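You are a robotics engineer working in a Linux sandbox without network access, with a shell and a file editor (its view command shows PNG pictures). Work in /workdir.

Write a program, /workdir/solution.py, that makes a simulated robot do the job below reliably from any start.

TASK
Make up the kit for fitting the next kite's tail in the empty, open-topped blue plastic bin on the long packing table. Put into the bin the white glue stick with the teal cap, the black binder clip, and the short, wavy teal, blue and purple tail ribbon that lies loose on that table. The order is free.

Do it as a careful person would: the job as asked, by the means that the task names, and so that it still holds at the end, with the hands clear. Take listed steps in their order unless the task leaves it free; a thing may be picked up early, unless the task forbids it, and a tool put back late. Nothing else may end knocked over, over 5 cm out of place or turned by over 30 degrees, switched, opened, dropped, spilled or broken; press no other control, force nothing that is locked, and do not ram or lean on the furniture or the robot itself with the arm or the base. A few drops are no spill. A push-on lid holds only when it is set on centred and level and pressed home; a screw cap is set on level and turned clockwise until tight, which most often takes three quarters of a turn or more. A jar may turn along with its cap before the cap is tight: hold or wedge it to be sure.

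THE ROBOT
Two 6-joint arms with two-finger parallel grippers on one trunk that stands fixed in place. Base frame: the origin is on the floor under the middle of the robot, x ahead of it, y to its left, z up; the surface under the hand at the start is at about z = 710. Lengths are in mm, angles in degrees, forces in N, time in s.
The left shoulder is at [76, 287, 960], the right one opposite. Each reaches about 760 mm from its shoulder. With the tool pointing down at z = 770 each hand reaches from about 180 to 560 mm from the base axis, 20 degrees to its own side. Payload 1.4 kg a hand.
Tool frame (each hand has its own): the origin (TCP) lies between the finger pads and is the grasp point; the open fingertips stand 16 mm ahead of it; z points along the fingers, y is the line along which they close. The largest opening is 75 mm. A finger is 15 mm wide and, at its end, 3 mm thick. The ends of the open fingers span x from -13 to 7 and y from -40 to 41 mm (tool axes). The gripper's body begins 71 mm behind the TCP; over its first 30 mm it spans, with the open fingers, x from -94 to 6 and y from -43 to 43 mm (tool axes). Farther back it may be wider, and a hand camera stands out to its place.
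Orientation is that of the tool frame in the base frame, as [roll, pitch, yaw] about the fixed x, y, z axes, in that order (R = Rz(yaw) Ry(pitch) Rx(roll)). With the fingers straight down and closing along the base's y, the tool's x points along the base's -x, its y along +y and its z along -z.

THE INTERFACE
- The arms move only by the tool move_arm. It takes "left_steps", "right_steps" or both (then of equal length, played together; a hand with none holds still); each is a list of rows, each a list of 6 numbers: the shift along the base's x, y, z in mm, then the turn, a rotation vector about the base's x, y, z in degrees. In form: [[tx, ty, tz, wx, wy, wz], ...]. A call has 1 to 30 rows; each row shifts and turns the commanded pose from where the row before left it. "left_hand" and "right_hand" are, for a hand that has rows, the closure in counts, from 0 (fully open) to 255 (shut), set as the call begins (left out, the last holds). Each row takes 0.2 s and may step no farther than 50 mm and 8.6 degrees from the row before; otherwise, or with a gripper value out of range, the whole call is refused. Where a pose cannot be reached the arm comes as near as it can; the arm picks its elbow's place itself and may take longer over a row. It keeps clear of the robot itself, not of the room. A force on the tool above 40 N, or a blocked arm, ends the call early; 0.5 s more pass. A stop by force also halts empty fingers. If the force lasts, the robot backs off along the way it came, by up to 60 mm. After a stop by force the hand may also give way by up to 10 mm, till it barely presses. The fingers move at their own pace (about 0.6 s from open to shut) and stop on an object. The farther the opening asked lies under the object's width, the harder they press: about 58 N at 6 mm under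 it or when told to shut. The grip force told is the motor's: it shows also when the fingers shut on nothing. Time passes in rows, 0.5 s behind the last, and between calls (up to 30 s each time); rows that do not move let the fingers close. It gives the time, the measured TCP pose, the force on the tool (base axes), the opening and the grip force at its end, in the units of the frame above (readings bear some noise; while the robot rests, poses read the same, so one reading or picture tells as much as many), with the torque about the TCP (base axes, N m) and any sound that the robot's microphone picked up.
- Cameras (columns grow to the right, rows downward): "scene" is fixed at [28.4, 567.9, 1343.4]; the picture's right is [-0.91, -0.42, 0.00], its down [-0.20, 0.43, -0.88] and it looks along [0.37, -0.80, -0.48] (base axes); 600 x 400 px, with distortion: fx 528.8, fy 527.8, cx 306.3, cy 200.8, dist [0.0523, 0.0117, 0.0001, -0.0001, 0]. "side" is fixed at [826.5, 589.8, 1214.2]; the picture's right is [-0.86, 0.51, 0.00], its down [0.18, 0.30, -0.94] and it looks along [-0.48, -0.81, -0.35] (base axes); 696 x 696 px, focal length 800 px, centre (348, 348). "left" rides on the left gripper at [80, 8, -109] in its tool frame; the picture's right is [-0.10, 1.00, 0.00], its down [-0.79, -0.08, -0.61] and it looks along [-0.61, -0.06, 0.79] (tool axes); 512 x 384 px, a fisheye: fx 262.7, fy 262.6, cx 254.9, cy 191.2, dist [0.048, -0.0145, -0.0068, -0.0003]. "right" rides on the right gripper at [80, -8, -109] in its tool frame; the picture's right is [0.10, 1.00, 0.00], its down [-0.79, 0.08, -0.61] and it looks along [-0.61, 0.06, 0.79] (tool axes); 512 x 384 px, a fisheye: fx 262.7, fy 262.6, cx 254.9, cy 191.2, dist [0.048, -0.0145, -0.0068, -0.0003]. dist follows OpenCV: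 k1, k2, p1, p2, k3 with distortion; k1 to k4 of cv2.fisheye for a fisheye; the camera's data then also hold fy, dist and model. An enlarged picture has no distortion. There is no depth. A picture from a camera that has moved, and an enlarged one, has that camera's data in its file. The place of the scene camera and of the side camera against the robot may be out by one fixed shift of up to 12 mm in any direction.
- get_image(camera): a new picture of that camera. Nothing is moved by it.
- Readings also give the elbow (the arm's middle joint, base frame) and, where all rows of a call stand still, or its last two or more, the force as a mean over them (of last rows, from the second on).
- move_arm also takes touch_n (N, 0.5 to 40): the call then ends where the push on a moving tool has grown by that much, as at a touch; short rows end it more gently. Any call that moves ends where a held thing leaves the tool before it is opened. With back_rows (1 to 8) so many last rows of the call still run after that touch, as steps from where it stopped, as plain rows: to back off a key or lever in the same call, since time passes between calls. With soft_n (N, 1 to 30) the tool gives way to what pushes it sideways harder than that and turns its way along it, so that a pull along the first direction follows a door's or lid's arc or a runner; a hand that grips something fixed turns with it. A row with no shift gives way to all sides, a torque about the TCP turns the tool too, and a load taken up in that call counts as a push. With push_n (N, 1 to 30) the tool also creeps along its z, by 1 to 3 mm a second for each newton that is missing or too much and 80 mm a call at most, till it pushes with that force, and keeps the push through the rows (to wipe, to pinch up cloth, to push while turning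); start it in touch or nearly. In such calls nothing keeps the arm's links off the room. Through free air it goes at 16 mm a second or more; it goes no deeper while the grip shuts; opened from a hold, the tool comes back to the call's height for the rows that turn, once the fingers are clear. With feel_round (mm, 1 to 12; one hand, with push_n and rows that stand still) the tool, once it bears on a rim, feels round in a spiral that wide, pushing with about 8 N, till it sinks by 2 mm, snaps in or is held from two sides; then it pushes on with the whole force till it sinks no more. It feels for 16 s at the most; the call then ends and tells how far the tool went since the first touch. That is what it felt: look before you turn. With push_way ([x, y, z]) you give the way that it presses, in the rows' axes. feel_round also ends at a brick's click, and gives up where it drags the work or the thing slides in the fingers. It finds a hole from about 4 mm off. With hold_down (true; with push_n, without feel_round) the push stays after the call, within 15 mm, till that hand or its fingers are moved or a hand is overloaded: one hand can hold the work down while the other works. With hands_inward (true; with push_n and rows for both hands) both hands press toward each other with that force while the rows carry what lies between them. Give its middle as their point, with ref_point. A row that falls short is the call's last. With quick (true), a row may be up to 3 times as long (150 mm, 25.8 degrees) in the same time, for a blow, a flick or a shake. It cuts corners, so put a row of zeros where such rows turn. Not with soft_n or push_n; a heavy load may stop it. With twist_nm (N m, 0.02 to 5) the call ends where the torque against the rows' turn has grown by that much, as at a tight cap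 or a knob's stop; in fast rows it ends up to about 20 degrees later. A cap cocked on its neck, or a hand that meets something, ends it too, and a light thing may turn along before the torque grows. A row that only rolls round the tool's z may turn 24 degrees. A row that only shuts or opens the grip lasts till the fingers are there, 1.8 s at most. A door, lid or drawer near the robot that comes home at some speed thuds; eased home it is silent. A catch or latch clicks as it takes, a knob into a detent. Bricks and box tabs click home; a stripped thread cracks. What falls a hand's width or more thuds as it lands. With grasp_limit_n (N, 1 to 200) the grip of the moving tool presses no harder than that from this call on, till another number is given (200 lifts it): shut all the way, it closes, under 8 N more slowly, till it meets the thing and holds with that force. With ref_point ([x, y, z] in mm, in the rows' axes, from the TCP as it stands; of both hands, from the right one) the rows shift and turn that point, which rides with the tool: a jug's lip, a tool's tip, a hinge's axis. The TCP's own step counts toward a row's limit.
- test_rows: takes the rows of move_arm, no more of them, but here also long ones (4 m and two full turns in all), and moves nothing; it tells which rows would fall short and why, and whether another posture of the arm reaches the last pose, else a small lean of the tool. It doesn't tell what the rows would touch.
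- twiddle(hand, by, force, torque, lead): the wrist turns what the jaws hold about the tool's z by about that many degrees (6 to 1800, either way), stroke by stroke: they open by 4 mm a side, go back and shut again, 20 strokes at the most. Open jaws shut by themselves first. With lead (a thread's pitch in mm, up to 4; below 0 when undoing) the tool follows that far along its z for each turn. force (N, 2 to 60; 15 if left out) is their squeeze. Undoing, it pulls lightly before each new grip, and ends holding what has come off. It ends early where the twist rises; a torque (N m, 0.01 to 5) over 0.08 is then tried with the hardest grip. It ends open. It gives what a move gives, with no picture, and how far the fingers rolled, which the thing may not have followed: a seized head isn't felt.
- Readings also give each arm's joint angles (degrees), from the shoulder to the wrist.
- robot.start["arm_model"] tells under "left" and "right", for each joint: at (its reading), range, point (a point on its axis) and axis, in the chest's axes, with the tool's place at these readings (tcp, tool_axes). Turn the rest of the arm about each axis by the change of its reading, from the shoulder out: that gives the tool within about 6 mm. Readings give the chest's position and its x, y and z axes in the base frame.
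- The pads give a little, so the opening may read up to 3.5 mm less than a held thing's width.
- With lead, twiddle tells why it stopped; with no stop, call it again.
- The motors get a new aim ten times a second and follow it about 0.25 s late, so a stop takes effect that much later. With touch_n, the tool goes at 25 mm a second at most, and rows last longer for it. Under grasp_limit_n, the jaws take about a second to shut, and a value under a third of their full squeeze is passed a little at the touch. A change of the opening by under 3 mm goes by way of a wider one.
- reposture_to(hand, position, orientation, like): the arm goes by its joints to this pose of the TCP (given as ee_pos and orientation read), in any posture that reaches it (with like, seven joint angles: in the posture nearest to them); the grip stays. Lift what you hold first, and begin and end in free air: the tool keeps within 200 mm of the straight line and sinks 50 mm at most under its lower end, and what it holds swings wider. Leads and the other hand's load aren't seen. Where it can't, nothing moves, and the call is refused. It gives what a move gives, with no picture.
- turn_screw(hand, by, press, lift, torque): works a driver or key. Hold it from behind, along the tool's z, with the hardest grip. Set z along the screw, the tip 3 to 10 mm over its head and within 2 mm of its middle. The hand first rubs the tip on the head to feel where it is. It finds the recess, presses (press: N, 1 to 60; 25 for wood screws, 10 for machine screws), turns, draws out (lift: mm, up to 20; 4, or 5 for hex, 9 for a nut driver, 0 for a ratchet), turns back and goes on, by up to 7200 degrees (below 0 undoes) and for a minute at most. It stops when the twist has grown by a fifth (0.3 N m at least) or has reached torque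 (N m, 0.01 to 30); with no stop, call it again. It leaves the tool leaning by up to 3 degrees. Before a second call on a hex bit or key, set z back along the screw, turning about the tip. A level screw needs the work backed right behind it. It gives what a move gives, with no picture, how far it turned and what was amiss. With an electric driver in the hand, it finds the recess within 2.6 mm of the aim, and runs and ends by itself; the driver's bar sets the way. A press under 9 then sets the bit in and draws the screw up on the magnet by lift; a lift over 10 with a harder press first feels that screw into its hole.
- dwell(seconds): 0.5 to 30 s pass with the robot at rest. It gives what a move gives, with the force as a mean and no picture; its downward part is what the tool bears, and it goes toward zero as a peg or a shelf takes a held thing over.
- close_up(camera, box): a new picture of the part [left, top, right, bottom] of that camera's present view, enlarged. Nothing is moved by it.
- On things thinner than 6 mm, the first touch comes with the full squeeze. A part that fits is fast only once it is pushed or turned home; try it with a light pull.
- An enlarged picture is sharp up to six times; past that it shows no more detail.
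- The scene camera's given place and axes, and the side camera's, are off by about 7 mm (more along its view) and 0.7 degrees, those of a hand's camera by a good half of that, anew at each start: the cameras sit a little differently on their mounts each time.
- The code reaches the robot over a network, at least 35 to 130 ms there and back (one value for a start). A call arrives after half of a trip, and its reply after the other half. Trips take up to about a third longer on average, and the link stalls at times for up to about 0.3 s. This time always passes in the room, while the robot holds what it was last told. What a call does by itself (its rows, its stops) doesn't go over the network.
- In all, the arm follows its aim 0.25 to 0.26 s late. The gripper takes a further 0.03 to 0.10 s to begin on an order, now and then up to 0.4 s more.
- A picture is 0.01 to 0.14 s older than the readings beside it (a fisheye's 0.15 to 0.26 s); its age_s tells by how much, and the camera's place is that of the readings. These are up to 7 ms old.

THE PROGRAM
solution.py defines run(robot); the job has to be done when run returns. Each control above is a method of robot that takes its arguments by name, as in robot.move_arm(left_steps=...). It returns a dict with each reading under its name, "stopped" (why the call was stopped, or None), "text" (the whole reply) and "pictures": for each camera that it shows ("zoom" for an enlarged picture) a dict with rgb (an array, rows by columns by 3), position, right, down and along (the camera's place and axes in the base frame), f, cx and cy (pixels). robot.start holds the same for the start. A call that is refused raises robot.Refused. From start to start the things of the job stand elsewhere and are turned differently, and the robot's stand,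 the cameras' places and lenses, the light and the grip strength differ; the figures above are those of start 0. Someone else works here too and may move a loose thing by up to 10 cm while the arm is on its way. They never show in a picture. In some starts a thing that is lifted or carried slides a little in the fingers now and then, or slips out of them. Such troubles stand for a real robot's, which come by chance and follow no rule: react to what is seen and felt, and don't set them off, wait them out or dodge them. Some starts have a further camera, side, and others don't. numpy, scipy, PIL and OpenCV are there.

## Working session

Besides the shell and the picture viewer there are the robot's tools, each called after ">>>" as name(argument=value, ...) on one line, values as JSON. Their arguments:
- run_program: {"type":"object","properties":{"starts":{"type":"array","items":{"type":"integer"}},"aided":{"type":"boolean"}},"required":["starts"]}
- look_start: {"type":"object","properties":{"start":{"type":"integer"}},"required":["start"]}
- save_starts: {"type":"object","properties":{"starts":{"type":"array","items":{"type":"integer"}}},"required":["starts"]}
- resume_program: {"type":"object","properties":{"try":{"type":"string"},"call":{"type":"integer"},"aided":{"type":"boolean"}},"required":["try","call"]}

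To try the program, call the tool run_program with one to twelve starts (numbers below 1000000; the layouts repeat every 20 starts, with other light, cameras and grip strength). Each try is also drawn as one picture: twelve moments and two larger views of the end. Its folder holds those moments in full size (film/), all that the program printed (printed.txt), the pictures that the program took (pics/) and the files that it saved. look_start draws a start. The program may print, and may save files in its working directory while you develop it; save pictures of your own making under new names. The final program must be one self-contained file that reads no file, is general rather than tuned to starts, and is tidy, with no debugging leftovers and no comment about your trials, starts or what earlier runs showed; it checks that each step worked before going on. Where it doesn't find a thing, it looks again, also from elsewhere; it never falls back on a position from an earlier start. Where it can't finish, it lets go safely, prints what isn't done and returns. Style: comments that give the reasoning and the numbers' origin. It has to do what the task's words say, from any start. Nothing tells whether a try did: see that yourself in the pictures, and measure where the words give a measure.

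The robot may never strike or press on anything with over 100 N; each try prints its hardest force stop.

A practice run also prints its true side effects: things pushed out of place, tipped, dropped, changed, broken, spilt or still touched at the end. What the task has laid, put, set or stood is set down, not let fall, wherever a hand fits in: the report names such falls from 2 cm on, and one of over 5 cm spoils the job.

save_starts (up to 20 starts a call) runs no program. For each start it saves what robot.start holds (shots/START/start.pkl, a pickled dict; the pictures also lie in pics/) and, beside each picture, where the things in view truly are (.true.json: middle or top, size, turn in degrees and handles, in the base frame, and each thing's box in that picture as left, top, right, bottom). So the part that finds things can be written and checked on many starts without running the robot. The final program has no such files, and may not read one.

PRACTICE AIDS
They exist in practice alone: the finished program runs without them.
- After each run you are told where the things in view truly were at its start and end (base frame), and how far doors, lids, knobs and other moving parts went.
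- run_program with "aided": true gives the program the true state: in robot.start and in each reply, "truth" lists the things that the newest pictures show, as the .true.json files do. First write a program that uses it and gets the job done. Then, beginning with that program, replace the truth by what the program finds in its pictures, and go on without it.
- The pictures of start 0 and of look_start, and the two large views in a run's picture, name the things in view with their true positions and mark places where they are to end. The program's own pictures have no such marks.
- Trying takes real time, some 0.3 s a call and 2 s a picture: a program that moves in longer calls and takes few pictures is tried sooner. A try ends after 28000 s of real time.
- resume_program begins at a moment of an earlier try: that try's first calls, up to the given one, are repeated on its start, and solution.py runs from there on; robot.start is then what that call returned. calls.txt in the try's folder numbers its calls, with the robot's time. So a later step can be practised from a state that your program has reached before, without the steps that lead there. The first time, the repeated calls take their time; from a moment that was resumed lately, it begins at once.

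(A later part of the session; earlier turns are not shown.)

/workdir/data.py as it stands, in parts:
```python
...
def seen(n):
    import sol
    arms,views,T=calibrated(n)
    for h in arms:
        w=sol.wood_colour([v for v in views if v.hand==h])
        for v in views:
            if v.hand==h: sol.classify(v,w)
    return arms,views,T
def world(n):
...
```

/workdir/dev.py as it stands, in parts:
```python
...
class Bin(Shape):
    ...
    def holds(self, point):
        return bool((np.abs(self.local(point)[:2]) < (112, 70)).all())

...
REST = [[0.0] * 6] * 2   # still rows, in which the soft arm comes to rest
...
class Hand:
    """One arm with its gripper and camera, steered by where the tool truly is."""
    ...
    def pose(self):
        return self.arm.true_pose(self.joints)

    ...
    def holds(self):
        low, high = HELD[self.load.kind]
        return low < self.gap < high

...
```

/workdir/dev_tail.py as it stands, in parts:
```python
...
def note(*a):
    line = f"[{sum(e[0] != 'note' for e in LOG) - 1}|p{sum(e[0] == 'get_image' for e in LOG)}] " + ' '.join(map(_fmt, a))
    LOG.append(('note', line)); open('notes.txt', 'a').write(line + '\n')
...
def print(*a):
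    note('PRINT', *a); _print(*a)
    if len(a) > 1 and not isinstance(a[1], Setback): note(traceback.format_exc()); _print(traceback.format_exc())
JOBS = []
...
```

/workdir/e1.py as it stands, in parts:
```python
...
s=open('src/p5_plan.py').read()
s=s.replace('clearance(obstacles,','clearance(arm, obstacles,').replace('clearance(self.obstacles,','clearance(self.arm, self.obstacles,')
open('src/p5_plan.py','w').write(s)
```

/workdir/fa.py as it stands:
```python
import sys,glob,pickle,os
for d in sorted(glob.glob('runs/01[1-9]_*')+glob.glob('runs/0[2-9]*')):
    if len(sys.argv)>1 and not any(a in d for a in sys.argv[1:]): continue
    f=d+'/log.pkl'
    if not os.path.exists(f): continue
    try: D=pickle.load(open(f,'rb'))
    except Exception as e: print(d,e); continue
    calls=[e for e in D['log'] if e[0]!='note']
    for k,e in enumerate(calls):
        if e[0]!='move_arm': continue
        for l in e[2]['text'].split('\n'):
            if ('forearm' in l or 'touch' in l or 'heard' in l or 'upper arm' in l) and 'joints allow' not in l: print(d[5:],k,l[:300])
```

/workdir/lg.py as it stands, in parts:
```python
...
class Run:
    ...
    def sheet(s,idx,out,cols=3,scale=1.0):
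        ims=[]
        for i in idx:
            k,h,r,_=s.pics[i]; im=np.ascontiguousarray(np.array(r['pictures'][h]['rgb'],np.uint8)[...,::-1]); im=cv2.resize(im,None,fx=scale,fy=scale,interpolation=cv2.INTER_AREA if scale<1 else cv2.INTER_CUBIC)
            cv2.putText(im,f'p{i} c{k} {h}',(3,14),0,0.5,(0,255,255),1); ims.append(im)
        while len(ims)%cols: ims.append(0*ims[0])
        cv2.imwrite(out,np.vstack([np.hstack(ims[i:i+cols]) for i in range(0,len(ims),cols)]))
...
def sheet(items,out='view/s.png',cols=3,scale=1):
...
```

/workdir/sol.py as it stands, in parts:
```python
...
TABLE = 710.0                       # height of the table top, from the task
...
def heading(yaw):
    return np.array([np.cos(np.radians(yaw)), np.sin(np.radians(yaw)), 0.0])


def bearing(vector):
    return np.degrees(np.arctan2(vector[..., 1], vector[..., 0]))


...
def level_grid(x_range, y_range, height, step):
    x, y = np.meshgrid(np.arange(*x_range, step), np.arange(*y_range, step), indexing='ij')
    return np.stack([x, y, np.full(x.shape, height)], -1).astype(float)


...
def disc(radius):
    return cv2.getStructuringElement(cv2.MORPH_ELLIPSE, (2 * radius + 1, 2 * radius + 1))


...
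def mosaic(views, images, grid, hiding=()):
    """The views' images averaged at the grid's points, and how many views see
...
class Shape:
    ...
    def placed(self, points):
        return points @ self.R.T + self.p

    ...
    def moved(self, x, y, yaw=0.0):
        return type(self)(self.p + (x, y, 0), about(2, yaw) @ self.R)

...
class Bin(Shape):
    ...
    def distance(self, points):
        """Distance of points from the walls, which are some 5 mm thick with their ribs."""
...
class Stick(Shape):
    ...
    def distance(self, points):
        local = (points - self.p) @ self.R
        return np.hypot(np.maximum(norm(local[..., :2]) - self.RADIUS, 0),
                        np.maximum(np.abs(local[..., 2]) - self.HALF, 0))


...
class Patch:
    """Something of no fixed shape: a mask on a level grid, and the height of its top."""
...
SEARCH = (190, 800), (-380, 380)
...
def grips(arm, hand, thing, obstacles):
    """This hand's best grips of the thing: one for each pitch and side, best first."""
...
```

```bash
cd /workdir; cat > mk_fault.py <<'E'
# builds solution.py = dev build + forced drops:  python3 mk_fault.py start:Kind:when ...
import sys,pickle,glob
F={}
for a in sys.argv[1:]:
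    n,kind,when=a.split(':'); d=sorted(glob.glob(f'runs/01[234]_start{n}'))[-1]
    S=pickle.load(open(d+'/log.pkl','rb'))['log'][0][2]; F[round(S['pictures']['scene']['f'],1)]=(kind,when)
open('solution.py','w').write(open('dev.py').read()+open('dev_tail.py').read()+f'''
FAULTS={F!r}
DONE=[]
_play=Hand.play
def _play2(s,rows,**k):
    kind,when=FAULTS.get(round(s.robot.start['pictures']['scene']['f'],1),(None,None))
    if s.load and s.load.kind.__name__==kind and not DONE and not k:
        z=s.pose[0][2]-s.grip.p[2]; inside=JOBS[-1].bin.holds(s.pose[0])
        fire={{'low':z>30,'mid':z>90,'top':not s.trail and z>90,'bin':inside and len(s.trail)>1,'way':not s.trail and len(rows)>8}}[when]
        if fire:
            DONE.append(1)
            if when=='way':
                _play(s,rows[:len(rows)//2]); rows=rows[len(rows)//2:]
            _play(s,REST,**{{s.name+'_hand':60}}); _play(s,REST,**{{s.name+'_hand':255}}); note('FAULT',kind,when,s.pose[0])
    return _play(s,rows,**k)
Hand.play=_play2
''')
print(F)
E
python3 mk_fault.py 41:Clip:top 43:Ribbon:top 47:Stick:low 49:Stick:top 45:Stick:way 54:Ribbon:way
```

```text
{528.8: ('Ribbon', 'way')}
```

>>> run_program(starts=[41,43,47,49,45,54], aided=true)

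```text
start 41: the program ran to its end; ended at 1369 s after 649 calls; force stops 0; side effects: none; picture: runs/017_start41/film.png
truly, at the start (base frame, mm): glue stick middle [301.0, -31.0, 758.0], turned -37.0 degrees; bin marked TAILS middle [600.0, -83.0, 772.0], turned 81.0 degrees; binder clip middle [392.0, -148.0, 718.0], turned 146.0 degrees; curled ribbon middle [422.0, -11.0, 714.0]; kite rod middle [545.0, 174.0, 711.0]
truly, at the end (base frame, mm): glue stick middle [552.0, -74.0, 762.0], turned 8.0 degrees; bin marked TAILS middle [602.0, -81.0, 772.0], turned 81.0 degrees; binder clip middle [455.0, -104.0, 718.0], turned 166.0 degrees; curled ribbon middle [1175.0, 781.0, 431.0]; kite rod middle [497.0, 376.0, 711.0]; crumpled tissue middle [388.0, 612.0, 717.0]; long rainbow tail middle [496.0, 290.0, 695.0]; kite rod middle [541.0, 421.0, 711.0]
truly, parts that move: tape reel turns from 0 (shut) to 360 (open) degrees: 0 at the start, 0 to 0 on the way, 0 at the end
Setback: the binder clip is no longer where it was
Setback: the fingers missed the binder clip
Setback: the ribbon has slipped
Setback: what is left is not in sight, or no way was found to take it
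Setback: what is left is not in sight, or no way was found to take it
Setback: what is left is not in sight, or no way was found to take it
Setback: what is left is not in sight, or no way was found to take it
Setback: what is left is not in sight, or no way was found to take it
Setback: what is left is not in sight, or no way was found to take it
Setback: what is left is not in sight, or no way was found to take it
Not done: the binder clip is not in the bin.
Not done: the ribbon is not in the bin.

start 43: the program ran to its end; ended at 550 s after 300 calls; force stops 0; side effects: none; picture: runs/017_start43/film.png
truly, at the start (base frame, mm): glue stick middle [339.0, 145.0, 758.0], turned 145.0 degrees; bin marked TAILS middle [604.0, 34.0, 773.0], turned 93.0 degrees; binder clip middle [354.0, -12.0, 718.0], turned 96.0 degrees; curled ribbon middle [422.0, 89.0, 714.0]; packed kite middle [658.0, -305.0, 746.0]; packed kite middle [644.0, -246.0, 746.0]; packed kite middle [648.0, -305.0, 722.0], turned 90.0 degrees; kite rod middle [553.0, -510.0, 711.0]; packed kite middle [675.0, -304.0, 738.0], turned 90.0 degrees; packed kite middle [649.0, -187.0, 730.0], turned 90.0 degrees; packed kite middle [688.0, -247.0, 738.0], turned 90.0 degrees; packed kite middle [684.0, -187.0, 746.0]; packed kite middle [645.0, -131.0, 746.0]; packed kite middle [642.0, -130.0, 722.0], turned 90.0 degrees; packed kite middle [649.0, -130.0, 730.0], turned 90.0 degrees; packed kite middle [683.0, -187.0, 722.0], turned 90.0 degrees
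truly, at the end (base frame, mm): glue stick middle [544.0, 24.0, 763.0], turned -81.0 degrees; bin marked TAILS middle [604.0, 35.0, 773.0], turned 93.0 degrees; binder clip middle [662.0, 13.0, 723.0], turned 93.0 degrees; curled ribbon middle [661.0, 53.0, 722.0]; long rainbow tail middle [496.0, 390.0, 695.0]; kite rod middle [497.0, 476.0, 711.0]; kite rod middle [545.0, 273.0, 711.0]; kite rod middle [541.0, 520.0, 711.0]; kite rod middle [553.0, -510.0, 711.0]
truly, parts that move: tape reel turns from 0 (shut) to 360 (open) degrees: 0 at the start, 0 to 0 on the way, 0 at the end
Setback: the ribbon has slipped
Done: the binder clip, the ribbon and the glue stick are in the bin.

start 47: the program ran to its end; ended at 545 s after 299 calls; force stops 0; side effects: none; picture: runs/017_start47/film.png
truly, at the start (base frame, mm): glue stick middle [323.0, -8.0, 758.0], turned 22.0 degrees; bin marked TAILS middle [604.0, -65.0, 773.0], turned 93.0 degrees; binder clip middle [409.0, -135.0, 718.0], turned -27.0 degrees; curled ribbon middle [422.0, -11.0, 714.0]; kite rod middle [545.0, 174.0, 711.0]
truly, at the end (base frame, mm): glue stick middle [607.0, -39.0, 763.0], turned 54.0 degrees; bin marked TAILS middle [604.0, -65.0, 773.0], turned 93.0 degrees; binder clip middle [643.0, -91.0, 723.0], turned 1.0 degrees; curled ribbon middle [533.0, -107.0, 733.0]; kite rod middle [497.0, 376.0, 711.0]; crumpled tissue middle [388.0, 612.0, 717.0]; long rainbow tail middle [496.0, 290.0, 695.0]; kite rod middle [541.0, 421.0, 711.0]; kite rod middle [532.0, 580.0, 711.0]
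truly, parts that move: tape reel turns from 0 (shut) to 360 (open) degrees: 0 at the start, 0 to 0 on the way, 0 at the end
Setback: the ribbon has slipped
Done: the binder clip, the ribbon and the glue stick are in the bin.

start 49: the program ran to its end; ended at 1245 s after 592 calls; force stops 0; side effects: none; picture: runs/017_start49/film.png
truly, at the start (base frame, mm): glue stick middle [353.0, 100.0, 758.0], turned 66.0 degrees; bin marked TAILS middle [604.0, 34.0, 773.0], turned 93.0 degrees; binder clip middle [324.0, -12.0, 718.0], turned 107.0 degrees; curled ribbon middle [422.0, 89.0, 714.0]; packed kite middle [658.0, -305.0, 746.0]; packed kite middle [644.0, -246.0, 746.0]; packed kite middle [648.0, -305.0, 722.0], turned 90.0 degrees; kite rod middle [553.0, -510.0, 711.0]; packed kite middle [675.0, -304.0, 738.0], turned 90.0 degrees; packed kite middle [649.0, -187.0, 730.0], turned 90.0 degrees; packed kite middle [688.0, -247.0, 738.0], turned 90.0 degrees; packed kite middle [684.0, -187.0, 746.0]; packed kite middle [696.0, -304.0, 730.0], turned 90.0 degrees; packed kite middle [679.0, -188.0, 738.0], turned 90.0 degrees; packed kite middle [645.0, -131.0, 746.0]; packed kite middle [642.0, -130.0, 722.0], turned 90.0 degrees
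truly, at the end (base frame, mm): glue stick middle [547.0, 27.0, 763.0], turned -153.0 degrees; bin marked TAILS middle [604.0, 35.0, 773.0], turned 93.0 degrees; binder clip middle [595.0, 54.0, 723.0], turned -179.0 degrees; curled ribbon middle [795.0, -164.0, 757.0]; long rainbow tail middle [496.0, 390.0, 695.0]; kite rod middle [497.0, 476.0, 711.0]; kite rod middle [545.0, 273.0, 711.0]; kite rod middle [541.0, 520.0, 711.0]; kite rod middle [553.0, -510.0, 711.0]
truly, parts that move: tape reel turns from 0 (shut) to 360 (open) degrees: 0 at the start, 0 to 0 on the way, 0 at the end
Setback: the ribbon has slipped
Setback: what is left is not in sight, or no way was found to take it
Setback: what is left is not in sight, or no way was found to take it
Setback: what is left is not in sight, or no way was found to take it
Setback: what is left is not in sight, or no way was found to take it
Setback: what is left is not in sight, or no way was found to take it
Setback: what is left is not in sight, or no way was found to take it
Setback: what is left is not in sight, or no way was found to take it
Setback: what is left is not in sight, or no way was found to take it
Setback: what is left is not in sight, or no way was found to take it
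Not done: the ribbon is not in the bin.

start 45: the program ran to its end; ended at 573 s after 296 calls; force stops 0; side effects: none; picture: runs/017_start45/film.png
truly, at the start (base frame, mm): glue stick middle [302.0, 148.0, 758.0], turned 96.0 degrees; bin marked TAILS middle [604.0, 35.0, 773.0], turned 93.0 degrees; binder clip middle [357.0, 18.0, 718.0], turned -45.0 degrees; curled ribbon middle [422.0, 89.0, 714.0]; kite rod middle [545.0, 274.0, 711.0]; long rainbow tail middle [496.0, 390.0, 695.0]
truly, at the end (base frame, mm): glue stick middle [558.0, 32.0, 763.0], turned 41.0 degrees; bin marked TAILS middle [604.0, 36.0, 773.0], turned 94.0 degrees; binder clip middle [600.0, 65.0, 723.0], turned -173.0 degrees; curled ribbon middle [679.0, 29.0, 726.0]; long rainbow tail middle [496.0, 390.0, 695.0]; kite rod middle [497.0, 476.0, 711.0]; kite rod middle [545.0, 274.0, 711.0]; kite rod middle [541.0, 521.0, 711.0]; kite rod middle [553.0, -510.0, 711.0]
truly, parts that move: tape reel turns from 0 (shut) to 360 (open) degrees: 0 at the start, 0 to 0 on the way, 0 at the end
Setback: the ribbon has slipped
Done: the binder clip, the ribbon and the glue stick are in the bin.

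start 54: the program ran to its end; ended at 658 s after 337 calls; force stops 0; side effects: none; picture: runs/017_start54/film.png
truly, at the start (base frame, mm): glue stick middle [282.0, 50.0, 758.0], turned 93.0 degrees; bin marked TAILS middle [554.0, -15.0, 773.0], turned 93.0 degrees; binder clip middle [252.0, -104.0, 718.0], turned 94.0 degrees; curled ribbon middle [372.0, 39.0, 714.0]; packed kite middle [595.0, -181.0, 746.0]; packed kite middle [599.0, -179.0, 730.0], turned 90.0 degrees; packed kite middle [592.0, -180.0, 722.0], turned 90.0 degrees; kite rod middle [495.0, 224.0, 711.0]; packed kite middle [599.0, -237.0, 730.0], turned 90.0 degrees; packed kite middle [604.0, -179.0, 714.0], turned 90.0 degrees; packed kite middle [634.0, -237.0, 746.0]; packed kite middle [595.0, -296.0, 746.0]; packed kite middle [638.0, -179.0, 738.0], turned 90.0 degrees
truly, at the end (base frame, mm): glue stick middle [507.0, -25.0, 763.0], turned 136.0 degrees; bin marked TAILS middle [554.0, -15.0, 773.0], turned 93.0 degrees; binder clip middle [542.0, -2.0, 723.0], turned -178.0 degrees; curled ribbon middle [475.0, 33.0, 775.0]; kite rod middle [447.0, 426.0, 711.0]; long rainbow tail middle [446.0, 340.0, 695.0]; kite rod middle [491.0, 471.0, 711.0]; crumpled tissue middle [338.0, 662.0, 717.0]; kite rod middle [495.0, 224.0, 711.0]; kite rod middle [503.0, -560.0, 711.0]; packed kite middle [608.0, -354.0, 746.0]; kite with tails middle [570.0, 429.0, 710.0]; packed kite middle [595.0, -296.0, 746.0]; packed kite middle [599.0, -354.0, 722.0], turned 90.0 degrees
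truly, parts that move: tape reel turns from 0 (shut) to 360 (open) degrees: 0 at the start, 0 to 0 on the way, 0 at the end
Setback: the ribbon has slipped
Setback: not all that was packed shows in the bin
Done: the binder clip, the ribbon and the glue stick are in the bin.
```

```bash
cd /workdir; for n in 41 54 49; do echo == $n; cut -c1-200 runs/017_start$n/notes.txt | grep -v "worth\|in bin" | head -32; done; python3 fa.py 017_
```

```text
== 41
[30|p12] calibration 0.31 1293 1643
[36|p14] stock [ 611.7 -104.7  710. ] -11.21 ('bind', [410.0, -151.0, 717.0], -126, False) ('ribb', [435.0, -26.0, 714.0], False, False) ('glue', [315.0, -39.0, 758.0], 0, np.True_)
[36|p14] plan binder clip right [ 405. -155.  732.][54. 30. -8.] 47 19.48 True [ 683. -111.  741.][-7. 42.  6.] 15.33
[51|p15] refit [-0.3] [0.27] [10.3 16.   0. ] [ 5.8 10.3  0. ] 4.80 -0.63
[51|p15] PRINT Setback: the binder clip is no longer where it was
[99|p29] stock [ 611.7 -104.4  710. ] -11.08 ('bind', [460.0, -136.0, 717.0], -134, False) ('ribb', [435.0, -25.0, 714.0], False, False) ('glue', [314.0, -39.0, 758.0], 0, np.True_)
[99|p29] plan binder clip right [ 451. -137.  730.][16. 45. -8.] 56 6.01 True [ 682. -100.  744.][-8. 44. 15.] 15.58
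[114|p30] refit [0.26] [0.32] [2.2 0.6 0. ] [0.92, 0.32, 0.0] 12.52 -0.44
[114|p30] shift [0.92, 0.32, 0.0]
[118|p30] closed 0.00 [10.2  4.3  9.2]
[119|p30] PRINT Setback: the fingers missed the binder clip
[169|p44] stock [ 613.8 -102.4  710. ] -11.71 ('bind', [470.0, -107.0, 717.0], -109, False) ('ribb', [435.0, -23.0, 714.0], False, False) ('glue', [315.0, -38.0, 758.0], 0, np.True_)
[169|p44] plan ribbon right [419. -22. 726.][61. -0.  0.] 44 29.80 True [ 615. -137.  743.][ 81.   7. -19.] 15.81
[187|p45] overlap 0.80 1.00
[187|p45] shift [-2.9  1.6  0. ]
[193|p45] closed 1.30 [-0.7  1.2 -0.1]
[214|p45] FAULT Ribbon way [550.5 -96.2 942.4]
[216|p46] bin [0.76] [0.76] [ 0.1 -6.7  0. ] 0.23 0.30
[234|p46] down 0.30 [-1.3  0.5 -1.2]
[234|p46] PRINT Setback: the ribbon has slipped
[288|p60] stock [ 614.5 -104.1  710. ] -11.96 ('bind', [472.0, -106.0, 717.0], -105, False) ('glue', [314.0, -39.0, 758.0], 0, np.True_)
[288|p60] plan glue stick right [314. -37. 791.][-70.  -0.   0.] 62 84.10 False [328.  21. 791.][-40.  -0.   0.] 83.26
[303|p61] refit [0.89, 0.92] [0.96, 0.92] [1.2 0.6 0. ] [1.2 0.6 0. ] 0.00 -0.90
[303|p61] shift [1.2 0.6 0. ]
[307|p61] closed 23.50 [-0.5 -0.4 -1.6]
[340|p61] down 23.40 [-0.1  1.3 13.4]
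[358|p61] PRINT Setback: what is left is not in sight, or no way was found to take it
[394|p75] stock [ 613.8 -102.6  710. ] -11.76 ('bind', [471.0, -106.0, 717.0], -107, False) ('glue', [330.0, 22.0, 758.0], 0, np.True_)
[394|p75] PRINT Setback: what is left is not in sight, or no way was found to take it
[430|p89] stock [ 614.1 -102.8  710. ] -11.51 ('bind', [473.0, -106.0, 717.0], -108, False) ('glue', [331.0, 22.0, 758.0], 0, np.True_)
[430|p89] PRINT Setback: what is left is not in sight, or no way was found to take it
[466|p103] stock [ 613.  -102.4  710. ] -11.79 ('bind', [471.0, -106.0, 717.0], -108, False) ('glue', [330.0, 21.0, 758.0], 0, np.True_)
== 54
[30|p12] calibration 0.33 1314 1101
[36|p14] stock [569.2 -25.1 710. ] 2.32 ('bind', [281.0, -108.0, 717.0], -174, False) ('ribb', [386.0, 32.0, 714.0], False, False) ('glue', [298.0, 46.0, 758.0], 0, np.True_)
[36|p14] plan binder clip left [ 284. -106.  733.][-174.   10.    8.] 56 17.61 True [554.   8. 743.][-90.   8.  16.] 15.62
[52|p15] refit [0.01] [0.47] [-6.2 -3.1  0. ] [-4.5 -2.7  0. ] 5.62 -0.83
[52|p15] shift [-4.5 -2.7  0. ]
[56|p15] closed 31.30 [-0.4  1.8 -1. ]
[73|p16] bin [0.88] [0.9] [3.2 2.7 0. ] 0.26 31.70
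[89|p16] down 31.20 [1.4 0.  0.3]
[110|p17] packed binder clip [561.8   6.3 729. ]
[110|p17] plan ribbon right [371.  33. 726.][62. -0.  0.] 44 16.63 True [585. -66. 741.][ 92.   2. -17.] 16.66
[128|p18] overlap 0.91 1.00
[128|p18] shift [0.59, -0.31, -0.0]
[134|p18] closed 1.80 [-0.6  2.2  0.2]
[156|p18] FAULT Ribbon way [497.7 -12.  941.6]
[158|p19] bin [0.82] [0.83] [ 1.1 -3.6  0. ] 0.63 0.10
[175|p19] down 0.10 [-0.05, 0.26, 0.69]
[175|p19] PRINT Setback: the ribbon has slipped
[230|p33] stock [570.7 -24.5 710. ] 2.33 ('glue', [298.0, 46.0, 758.0], 0, np.True_)
[230|p33] plan glue stick right [296.  49. 790.][-50.  20.   0.] 62 24.07 True [518. -34. 795.][-6. 20. -0.] 20.04
[245|p34] refit [0.93, 0.95] [0.96, 0.94] [0.69, -0.56, 0.0] [0.51, -0.36, 0.0] 0.00 -0.76
[245|p34] shift [0.51, -0.36, 0.0]
[249|p34] closed 23.40 [-0.62, -0.13, 0.13]
[266|p35] bin [0.88] [0.89] [ 1.4 -3.2  0. ] 0.56 23.40
[281|p35] down 23.40 [-0.1  0.5 -2.3]
[301|p36] packed glue stick [521.8 -32.7 761. ]
[301|p36] PRINT Setback: not all that was packed shows in the bin
[337|p50] stock [569.5 -25.7 710. ] 2.56
[337|p50] PRINT Done: the binder clip, the ribbon and the glue stick are in the bin.
[337|p50] cpu 102.92
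== 49
[30|p12] calibration 0.36 1070 1138
[36|p14] stock [607.5  50.1 710. ] 4.60 ('bind', [343.0, 2.0, 717.0], -160, False) ('ribb', [422.0, 99.0, 714.0], False, False) ('glue', [355.0, 110.0, 758.0], 0, np.True_)
[36|p14] plan binder clip left [344.   3. 728.][-160.   -0.    0.] 56 38.21 True [590.  93. 740.][-86.  -0.  19.] 16.82
[52|p15] refit [0.68] [0.77] [-1.8 -1.1  0. ] [-1.3 -1.   0. ] 1.93 -0.89
[52|p15] shift [-1.3 -1.   0. ]
[56|p15] closed 30.70 [ 0.5 -1.1  0.6]
[73|p16] bin [0.9] [0.91] [0.6 4.6 0. ] 0.94 30.70
[88|p16] down 30.70 [0.61, -0.42, -0.38]
[109|p17] packed binder clip [594.   91.2 728.1]
[109|p17] plan ribbon left [432. 142. 727.][ 77. -10.  -0.] 44 22.59 True [617.  87. 747.][-88.   5.  23.] 16.38
[127|p18] overlap 0.97 0.90
[127|p18] shift [0.47, -0.11, -0.0]
[131|p18] closed 1.70 [-0.7  0.1 -3.3]
[152|p18] FAULT Ribbon way [488.8 132.  944. ]
[155|p19] bin [0.95] [0.95] [-1.2  1.1  0. ] 0.26 0.40
[172|p19] down 0.40 [0.03, -0.61, 0.54]
[172|p19] PRINT Setback: the ribbon has slipped
[226|p33] stock [607.7  48.9 710. ] 4.39 ('glue', [355.0, 110.0, 758.0], 0, np.True_)
[226|p33] PRINT Setback: what is left is not in sight, or no way was found to take it
[262|p47] stock [607.1  49.4 710. ] 4.57 ('glue', [355.0, 110.0, 758.0], 0, np.True_)
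[262|p47] PRINT Setback: what is left is not in sight, or no way was found to take it
[298|p61] stock [607.1  49.7 710. ] 4.64 ('glue', [355.0, 111.0, 758.0], 0, np.True_)
[298|p61] PRINT Setback: what is left is not in sight, or no way was found to take it
[334|p75] stock [607.2  49.4 710. ] 4.79 ('glue', [355.0, 109.0, 758.0], 0, np.True_)
[334|p75] plan glue stick left [357. 112. 790.][-130.   20.    0.] 62 69.14 True [548.  44. 795.][11. 20.  0.] 20.11
[349|p76] refit [0.86, 0.87] [0.97, 0.96] [1.1 3.2 0. ] [0.5 2.6 0. ] 0.00 -0.79
[349|p76] shift [0.5 2.6 0. ]
[353|p76] closed 23.60 [-0.44, 0.2, -0.89]
[371|p77] bin [0.92] [0.93] [-0.3  3.1  0. ] 0.49 23.60
[388|p77] down 23.60 [ 0.  -0.4 -1.6]
[408|p78] packed glue stick [550.4  43.5 761.8]
[408|p78] PRINT Setback: what is left is not in sight, or no way was found to take it
```

```bash
cd /workdir; python3 - <<'E'
from lg import *
sheet([('017_start41',[15,30,44,46]),('017_start54',[32,33,49,50]),('017_start49',[19])])
E
python3 lg.py 017_start41 110 121 | cut -c1-170;  python3 lg.py 017_start41 332 342 | cut -c1-170
```

```text
110 r 4 t 282.8 [ 447.2 -129.7  803.4] [ 17  45 -10] lag [0.6 2.1 5.3] [-0.  -0.5 -0. ] m 45 F [-1.  1.  2.] gap 56.1  
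111 r 4 t 284.2 [ 449.  -132.8  790.4] [17 45 -9] lag [1.1 1.1 4.8] [-0.  -0.3 -0.1] m 45 F [-1.  0.  2.] gap 56.1  
112 r 4 t 285.6 [ 450.  -134.4  778. ] [16 45 -9] lag [1.1 1.  4.4] [-0.2 -0.2 -0.1] m 45 F [-1.  0.  2.] gap 56.1  
113 r 4 t 287.0 [ 451.4 -136.8  766.2] [16 45 -8] lag [1.3 0.7 4.2] [ 0.  -0.4 -0.1] m 44 F [0. 1. 2.] gap 56.1  
114 get_image {'camera': 'right'}
    [114|p30] refit [0.26] [0.32] [2.2 0.6 0. ] [0.92, 0.32, 0.0] 12.52 -0.44
    [114|p30] shift [0.92, 0.32, 0.0]
115 r 4 t 288.6 [ 449.8 -138.   752.5] [16 44 -8] lag [-2.4 -2.1  1.2] [-0.4  0.5 -0.2] m 45 F [-2. -2.  1.] gap 56.1  
116 r 4 t 290.0 [ 452.2 -136.4  743.1] [16 45 -8] lag [-2.2 -2.1  2.1] [-0.3  0.4 -0. ] m 45 F [-1. -1.  3.] gap 56.1  
117 r 4 t 291.4 [ 454.5 -135.1  731.8] [16 45 -8] lag [-1.6 -1.9  2.2] [-0.1  0.2  0. ] m 45 F [-2. -1.  2.] gap 56.1  
118 r 2 t 292.8 [ 462.6 -132.   739.6] [16 48 -8] lag [ 6.2  1.5 10.1] [ 0.6 -1.9 -0.2] m 46 F [-2. -1.  3.] gap 0.0  
    [118|p30] closed 0.00 [10.2  4.3  9.2]
119 r 2 t 294.1 [ 464.2 -131.8  740.2] [16 48 -7] lag [ 7.8  1.8 10.7] [ 0.9 -2.1 -0.1] m 46 F [-2. -0.  2.] gap 55.7  
    [119|p30] PRINT Setback: the fingers missed the binder clip
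120 r 7 t 296.1 [ 449.7 -138.   751.3] [16 44 -8] lag [ 0.5 -2.3 -2.4] [-0.3  0.2 -0.2] m 45 F [ 2.  2. -3.] gap 55.7  
121 r 4 t 297.6 [ 449.4 -137.5  763.5] [16 45 -8] lag [ 1.2 -1.9 -3. ] [-0.1 -0.1 -0. ] m 44 F [ 3.  1. -2.] gap 55.7  
332 r 4 t 699.4 [330.6  23.8 862.6] [-40   0   0] lag [ 1.8 -0.   5.6] [ 0.6 -0.5  0.3] m 28 F [-1.  0.  1.] gap 23.4  
333 r 4 t 700.8 [329.3  22.5 850.6] [-40   0   0] lag [ 1.4 -0.8  5.6] [ 0.5 -0.5  0.3] m 30 F [-1.  0.  2.] gap 23.4  
334 r 4 t 702.2 [329.3  22.4 838.6] [-40   0   0] lag [ 1.6 -1.   5.6] [ 0.6 -0.5  0.4] m 33 F [-0.  0.  1.] gap 23.4  
335 r 4 t 703.6 [328.1  22.2 825.3] [-40   0   0] lag [ 1.  -0.9  4.1] [ 0.5 -0.5  0.3] m 35 F [-1. -1.  0.] gap 23.4  
336 r 4 t 705.0 [327.7  22.1 814.9] [-40   0   0] lag [ 0.9 -0.3  4.6] [ 0.5 -0.5  0.3] m 36 F [ 0. -0.  1.] gap 23.4  
337 r 4 t 706.4 [328.5  22.6 805.7] [-40   0   0] lag [1.6 0.5 7.4] [ 0.4 -0.5  0.3] m 37 F [-0. -0.  3.] gap 23.4  
338 r 4 t 707.8 [328.5  22.6 805. ] [-40  -1   0] lag [ 1.8  1.  23.1] [ 0.9 -0.1  0.3] m 37 F [ 3.  2. 10.] gap 23.4  
339 r 4 t 709.2 [328.3  22.6 804.5] [-40  -1   0] lag [ 1.7  1.5 32.8] [1.5 0.2 0.2] m 37 F [ 2.  1. 15.] gap 23.4  
340 r 3 t 710.4 [328.3  22.8 804.4] [-40  -1   0] lag [ 1.7  2.1 33.9] [1.9 0.5 0.2] m 37 F [ 0. -2. 14.] gap 23.4  
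    [340|p61] down 23.40 [-0.1  1.3 13.4]
341 r 4 t 711.8 [329.   22.3 805.9] [-40  -1   0] lag [1.7 2.8 7.2] [ 0.8 -0.3 -0.1] m 37 F [2. 2. 4.] gap 23.4  
342 r 2 t 712.9 [327.2  20.1 802.1] [-40  -1   0] lag [0.1 0.5 3.4] [ 0.7 -0.1 -0.2] m 37 F [1. 0. 1.] gap 42.5  
```

View /workdir/view/s.png

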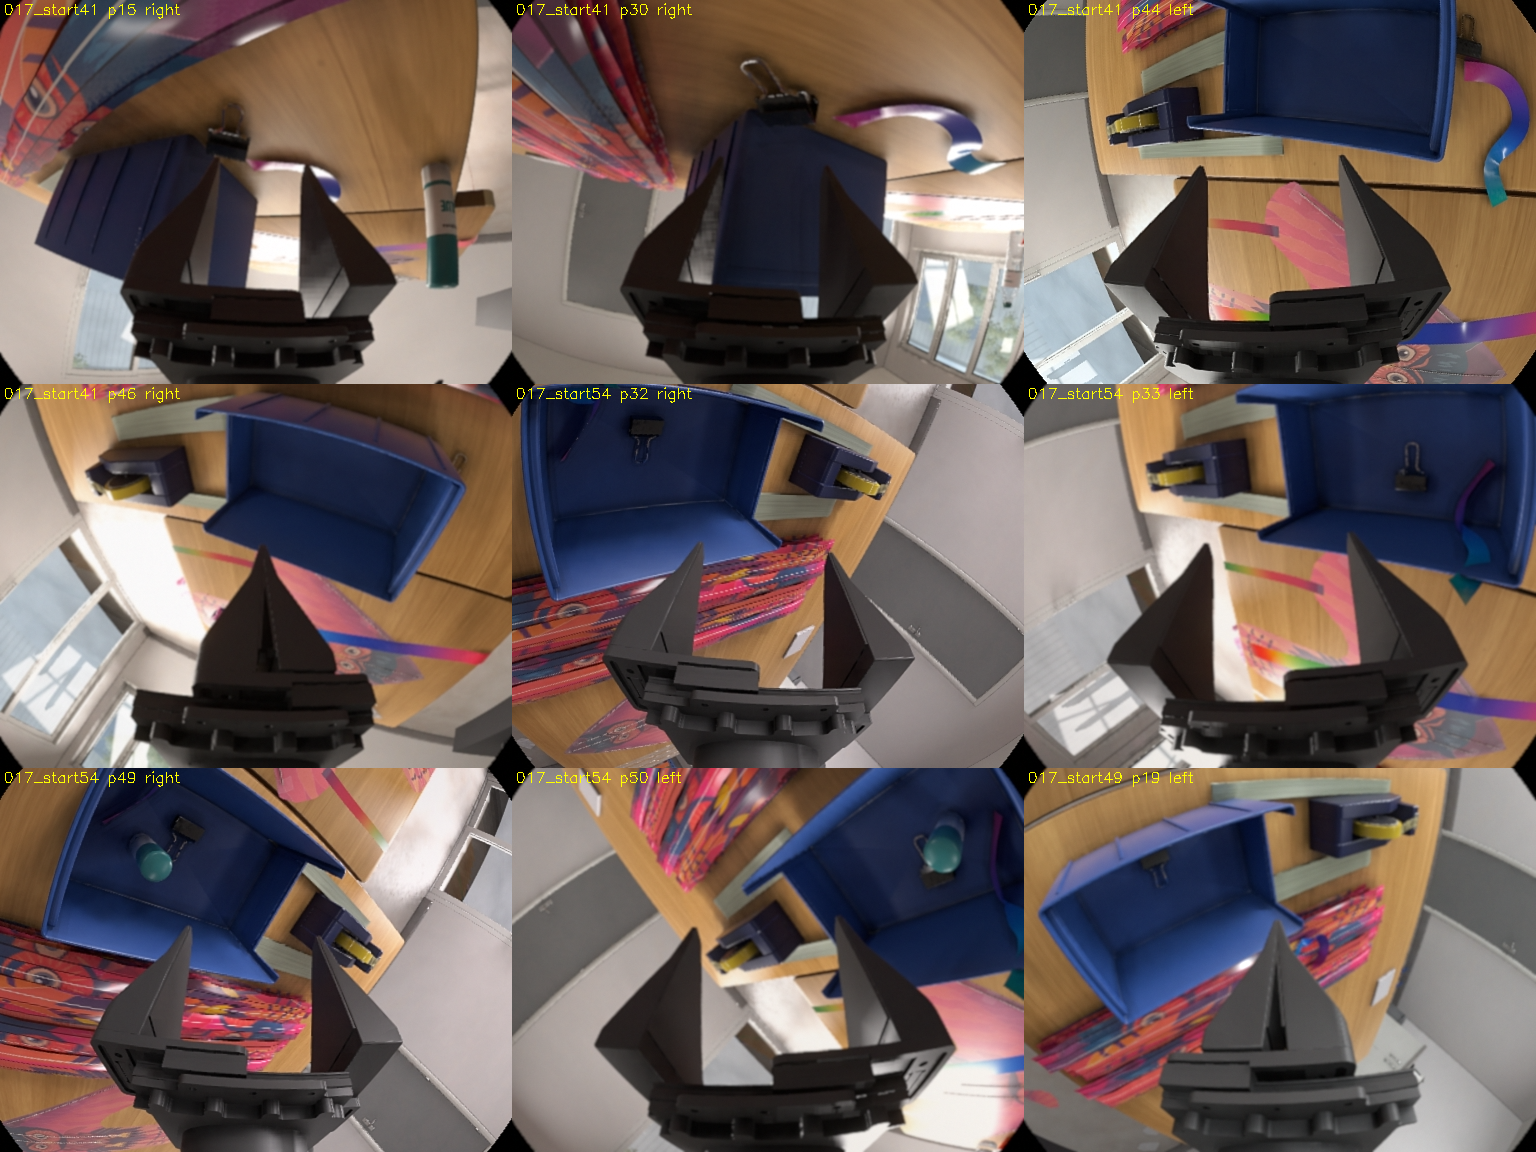

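```bash
cd /workdir; cat > mc2.py <<'E'
import sys,pickle,sol
from sol import *
from data import world,ypr
np.set_printoptions(precision=0,suppress=True,linewidth=200)
W={n:world(n) for n in range(100,120)}
def best(arms,c,obs,contact,gaps,rows):
    sol.grip_choices=lambda t:(contact,gaps,rows)
    G=[g for h,a in arms.items() for g in grips(a,h,c,obs)]
    return max([g.clear for g in G],default=0)
rng=np.random.default_rng(1); N=0; out=[]
for k in range(700):
    n=100+k%20; arms,b,s,c0,r,cl=W[n]
    for _ in range(500):
        c=c0.moved(*heading(rng.uniform(0,360))[:2]*rng.uniform(40,100),rng.uniform(-20,20)); P=c.placed(c.POINTS)
        if P[:,0].min()>222 and not b.holds(c.p) and min(o.distance(P).min() for o in (b,cl,s,r))>3: break
    N+=1
    if b.distance(c.p)>70 and cl.distance(c.p)>50 and c.p[0]>260: continue
    obs=[b,Beam,cl]; y=bearing(c.R[:,0])
    ends=lambda sk:[(*c.p[:2],y+f+q,0.04*q*q) for f in (0,180) for q in sk]
    a=best(arms,c,obs,(-1,0,11),(47,),ends((-12,-6,0,6,12)))
    if a>10: continue
    a2=best(arms,c,obs,(-1,0,11),(42,),ends((-12,-6,0,6,12)))
    h=c.placed(np.array([33,0,0]))
    a3=best(arms,c,obs,(-1,0,13),(30,),[(*h[:2],y+f+q,0) for f in (0,180) for q in (-30,-15,0,15,30)])
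    print(n,c.p[:2],'%.0f'%y,'bin %.0f clutter %.0f'%(b.distance(c.p),cl.distance(c.p)),'ends %.0f narrow %.0f handles %.0f'%(a,a2,a3),flush=True); out.append((a,a2,a3))
out=np.array(out); print(N,len(out),(out[:,0]<5).sum(),(out[:,:2].max(1)<5).sum(),(out.max(1)<5).sum())
E
OMP_NUM_THREADS=1 timeout 570 python3 mc2.py > o1.txt; wc -l o1.txt; tail -45 o1.txt
```

```text
97 o1.txt
115 [ 483. -168.] 172 bin 59 clutter 36 ends 6 narrow 9 handles 21
104 [ 370. -131.] 7 bin 182 clutter 31 ends 0 narrow 6 handles 18
110 [394. -82.] -120 bin 31 clutter 44 ends 10 narrow 10 handles 15
109 [291. -83.] -160 bin 209 clutter 21 ends 0 narrow 0 handles 17
110 [ 399. -129.] -125 bin 54 clutter 22 ends 0 narrow 0 handles 12
112 [ 481. -106.] -150 bin 18 clutter 42 ends 0 narrow 0 handles 0
115 [509. -29.] 163 bin 23 clutter 174 ends 5 narrow 5 handles 26
115 [ 523. -175.] 170 bin 32 clutter 27 ends 0 narrow 0 handles 15
119 [386. -73.] 170 bin 105 clutter 33 ends 6 narrow 9 handles 21
101 [ 455. -139.] -105 bin 28 clutter 78 ends 0 narrow 0 handles 15
102 [ 241. -123.] 1 bin 190 clutter 32 ends 0 narrow 6 handles 12
111 [404. -53.] -121 bin 30 clutter 107 ends 5 narrow 6 handles 16
117 [ 522. -100.] -76 bin 26 clutter 96 ends 0 narrow 0 handles 0
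119 [346. -71.] -170 bin 144 clutter 36 ends 8 narrow 9 handles 12
101 [ 459. -133.] -128 bin 26 clutter 84 ends 0 narrow 0 handles 15
112 [ 478. -110.] -122 bin 23 clutter 39 ends 0 narrow 0 handles 0
114 [ 341. -125.] -173 bin 115 clutter 33 ends 0 narrow 6 handles 9
115 [ 531. -177.] -164 bin 31 clutter 27 ends 0 narrow 0 handles 0
103 [308. -80.] 166 bin 183 clutter 24 ends 0 narrow 0 handles 24
109 [343. -59.] -168 bin 153 clutter 37 ends 9 narrow 10 handles 15
115 [ 564. -170.] -175 bin 25 clutter 37 ends 0 narrow 0 handles 0
119 [474. -36.] -179 bin 15 clutter 72 ends 0 narrow 0 handles 27
101 [ 459. -144.] -123 bin 24 clutter 75 ends 0 narrow 0 handles 9
110 [ 370. -123.] -88 bin 68 clutter 24 ends 0 narrow 0 handles 10
115 [ 508. -179.] -173 bin 44 clutter 24 ends 0 narrow 0 handles 0
101 [ 458. -152.] -107 bin 24 clutter 66 ends 0 narrow 0 handles 10
110 [ 365. -124.] -105 bin 73 clutter 19 ends 0 narrow 0 handles 0
117 [ 509. -116.] -101 bin 40 clutter 82 ends 0 narrow 0 handles 20
119 [465. -29.] 171 bin 23 clutter 80 ends 7 narrow 6 handles 26
111 [ 404. -120.] -111 bin 25 clutter 41 ends 0 narrow 0 handles 0
107 [ 467. -175.] 59 bin 47 clutter 26 ends 0 narrow 0 handles 0
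115 [ 539. -172.] 179 bin 25 clutter 30 ends 0 narrow 0 handles 9
101 [ 440. -108.] -124 bin 51 clutter 111 ends 8 narrow 10 handles 33
119 [349. -83.] 168 bin 143 clutter 24 ends 0 narrow 0 handles 12
101 [ 453. -155.] -115 bin 29 clutter 63 ends 0 narrow 0 handles 14
111 [ 391. -135.] -87 bin 39 clutter 32 ends 6 narrow 9 handles 0
101 [ 447. -114.] -110 bin 42 clutter 105 ends 0 narrow 7 handles 25
116 [ 336. -181.] 90 bin 116 clutter 15 ends 9 narrow 9 handles 39
101 [ 462. -134.] -108 bin 23 clutter 84 ends 0 narrow 0 handles 10
115 [ 574. -187.] 167 bin 42 clutter 28 ends 0 narrow 0 handles 0
109 [352. -67.] -175 bin 146 clutter 27 ends 0 narrow 0 handles 9
115 [ 457. -178.] -166 bin 87 clutter 26 ends 0 narrow 0 handles 0
110 [ 364. -125.] -100 bin 74 clutter 19 ends 0 narrow 0 handles 0
115 [ 528. -166.] -173 bin 22 clutter 36 ends 0 narrow 0 handles 12
700 96 66 58 24
```

```bash
cd /workdir; cat > t41.py <<'E'
from lg import *
from data import seen,world
import time
tiles=[]
for n in (101,103,107,109,110,112,115,119):
    arms,V,T=seen(n); a,b,s,c,r,cl=world(n); t0=time.time()
    images=[]
    for v in V:
        ch=v.balanced[...,:2]/(v.balanced.sum(-1,keepdims=True)+30); ch=cv2.GaussianBlur(ch,(0,0),1.0)
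        images.append(np.dstack([ch,(ch**2).sum(-1)]))
    sp=[]
    for h in (3,35):
        m,count=mosaic(V,images,level_grid(*SEARCH,TABLE+h,3.0),[b,s]); var=(m[...,2]-(m[...,:2]**2).sum(-1))*(count>1.5)
        sp.append(cv2.GaussianBlur(var,(0,0),7))
    flat=sp[0]<0.7*sp[1]
    rgb,_=mosaic(V,[v.balanced for v in V],cl.grid,[b,s]); im=np.uint8(np.clip(rgb,0,255))[...,::-1].copy()
    mk=np.zeros_like(im); mk[cl.mask&flat]=(0,200,0); mk[cl.mask&~flat]=(0,0,255); mk[b.distance(cl.grid)<3]=(255,0,0); mk[c.distance(cl.grid)<1]=255
    tiles.append(cv2.resize(np.vstack([im[::-1,::-1],mk[::-1,::-1]]),None,fx=1.45,fy=1.45)); print(n,time.time()-t0)
cv2.imwrite('view/s.png',np.vstack([np.hstack(tiles[i:i+4]) for i in range(0,len(tiles),4)]))
E
python3 t41.py | tail -2
```

```text
115 1.1214966773986816
119 0.9388902187347412
```

View /workdir/view/s.png

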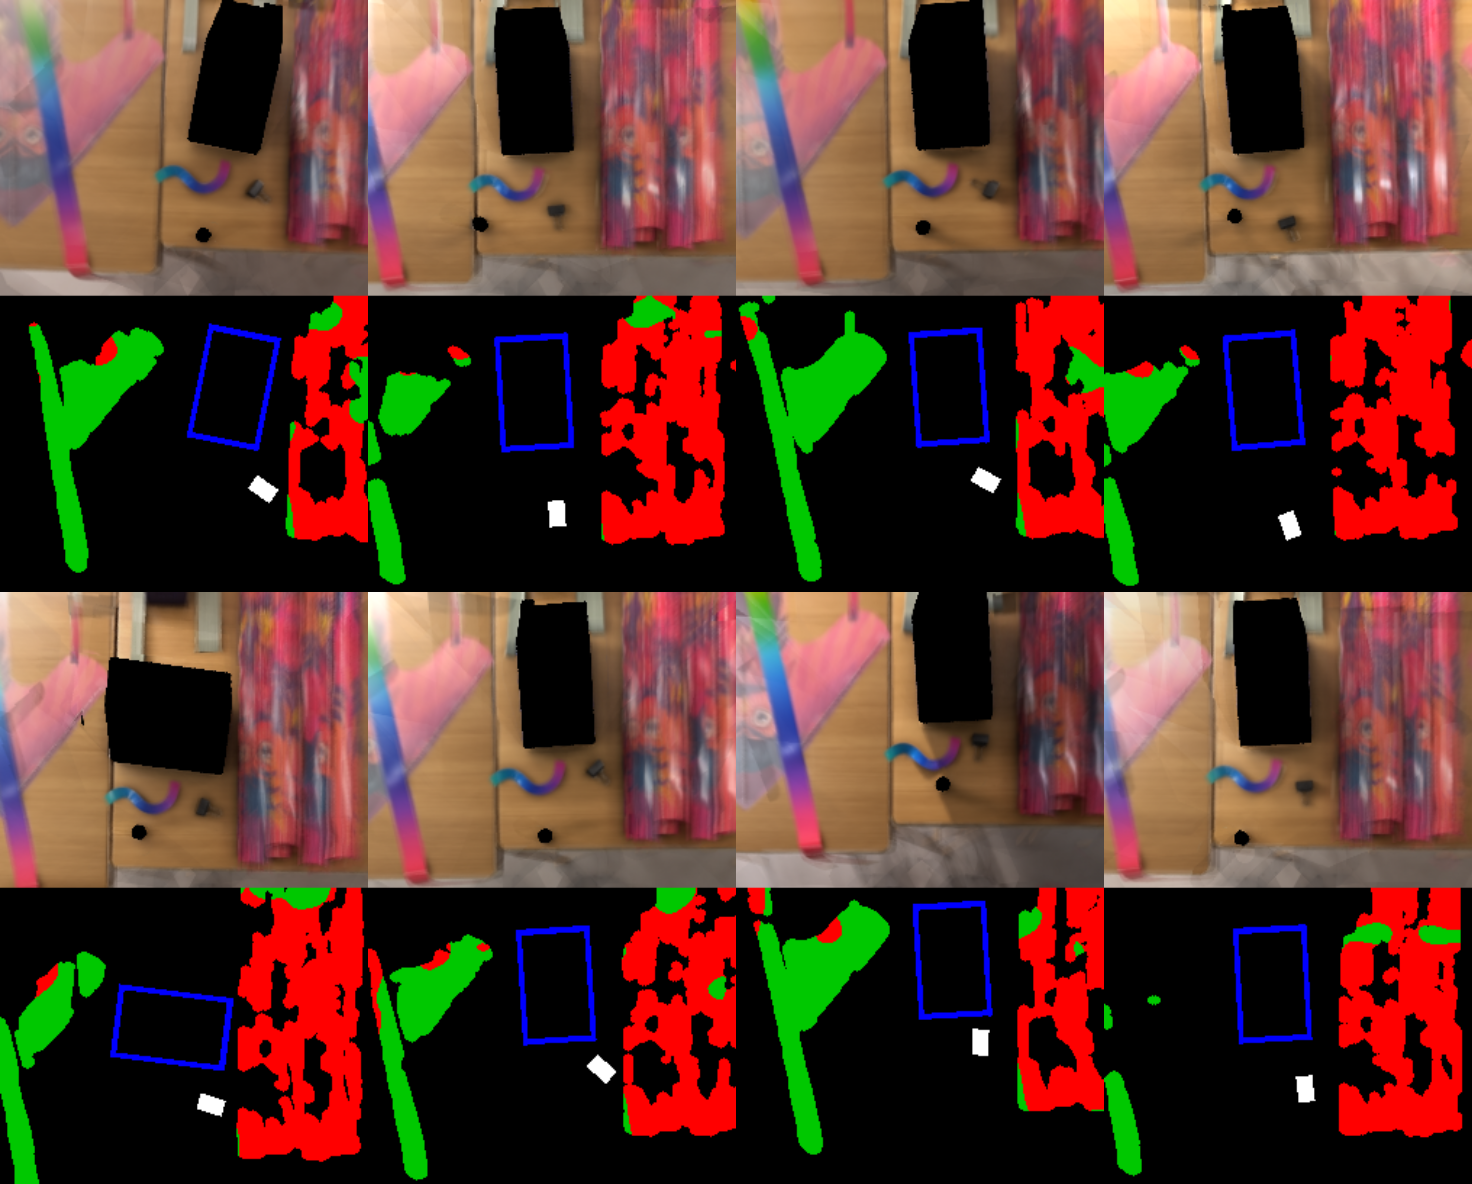

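```bash
cd /workdir; cat > mc3.py <<'E'
import sys,pickle,sol
from sol import *
from data import world,ypr
np.set_printoptions(precision=0,suppress=True,linewidth=200)
W={n:list(world(n)) for n in range(100,120)}
for w in W.values(): w[5]=Patch(cv2.morphologyEx(np.uint8(w[5].mask),cv2.MORPH_CLOSE,disc(10))>0,w[5].grid,w[5].top)
def best(arms,c,obs,contact,gaps,rows):
    sol.grip_choices=lambda t:(contact,gaps,rows)
    G=[g for h,a in arms.items() for g in grips(a,h,c,obs)]
    return max([g.clear for g in G],default=0)
sol.TIGHT=0.3
rng=np.random.default_rng(int(sys.argv[1])); N=0; out=[]; hard=[]
for k in range(500):
    n=100+k%20; arms,b,s,c0,r,cl=W[n]
    for _ in range(500):
        c=c0.moved(*heading(rng.uniform(0,360))[:2]*rng.uniform(40,100),rng.uniform(-20,20)); P=c.placed(c.POINTS)
        if P[:,0].min()>222 and not b.holds(c.p) and min(o.distance(P).min() for o in (b,cl,s,r))>3: break
    N+=1
    if b.distance(c.p)>70 and cl.distance(c.p)>55 and c.p[0]>260: continue
    obs=[b,Beam,cl]; y=bearing(c.R[:,0])
    ends=lambda sk:[(*c.p[:2],y+f+q,0) for f in (0,180) for q in sk]
    a=best(arms,c,obs,(-1,0,11),(47,),ends((-12,-6,0,6,12)))
    if a>5: continue
    a2=best(arms,c,obs,(-1,0,11),(41,),ends((-12,-6,0,6,12)))
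    h=c.placed(np.array([33,0,0]))
    a3=best(arms,c,obs,(-1,0,13),(28,),[(*h[:2],y+f+q,0) for f in (0,180) for q in (-30,-15,0,15,30)])
    a4=best(arms,c,obs,(-1,0,11),(47,),ends((-30,-20,20,30)))
    hard.append((n,c.p,c.R)); out.append((a,a2,a3,a4))
pickle.dump((N,np.array(out),hard),open(f'hard{sys.argv[1]}.pkl','wb'))
E
export OMP_NUM_THREADS=1; timeout 570 python3 mc3.py 1 & timeout 570 python3 mc3.py 2; wait; python3 - <<'E'
import pickle,numpy as np
D=[pickle.load(open(f'/workdir/hard{i}.pkl','rb')) for i in (1,2)]; o=np.vstack([d[1] for d in D]); print(len(o),'of 1000')
for name,c in (('ends',[0]),('ends+skew',[0,3]),('+narrow',[0,1]),('+handles',[0,1,2]),('all',[0,1,2,3])):
    print(name,[(t,int((o[:,c].max(1)<=t).sum())) for t in (5,3,0.3)])
E
```

```text
86 of 1000
ends [(5, 86), (3, 70), (0.3, 46)]
ends+skew [(5, 52), (3, 41), (0.3, 20)]
+narrow [(5, 70), (3, 54), (0.3, 33)]
+handles [(5, 29), (3, 22), (0.3, 7)]
all [(5, 26), (3, 20), (0.3, 5)]
```

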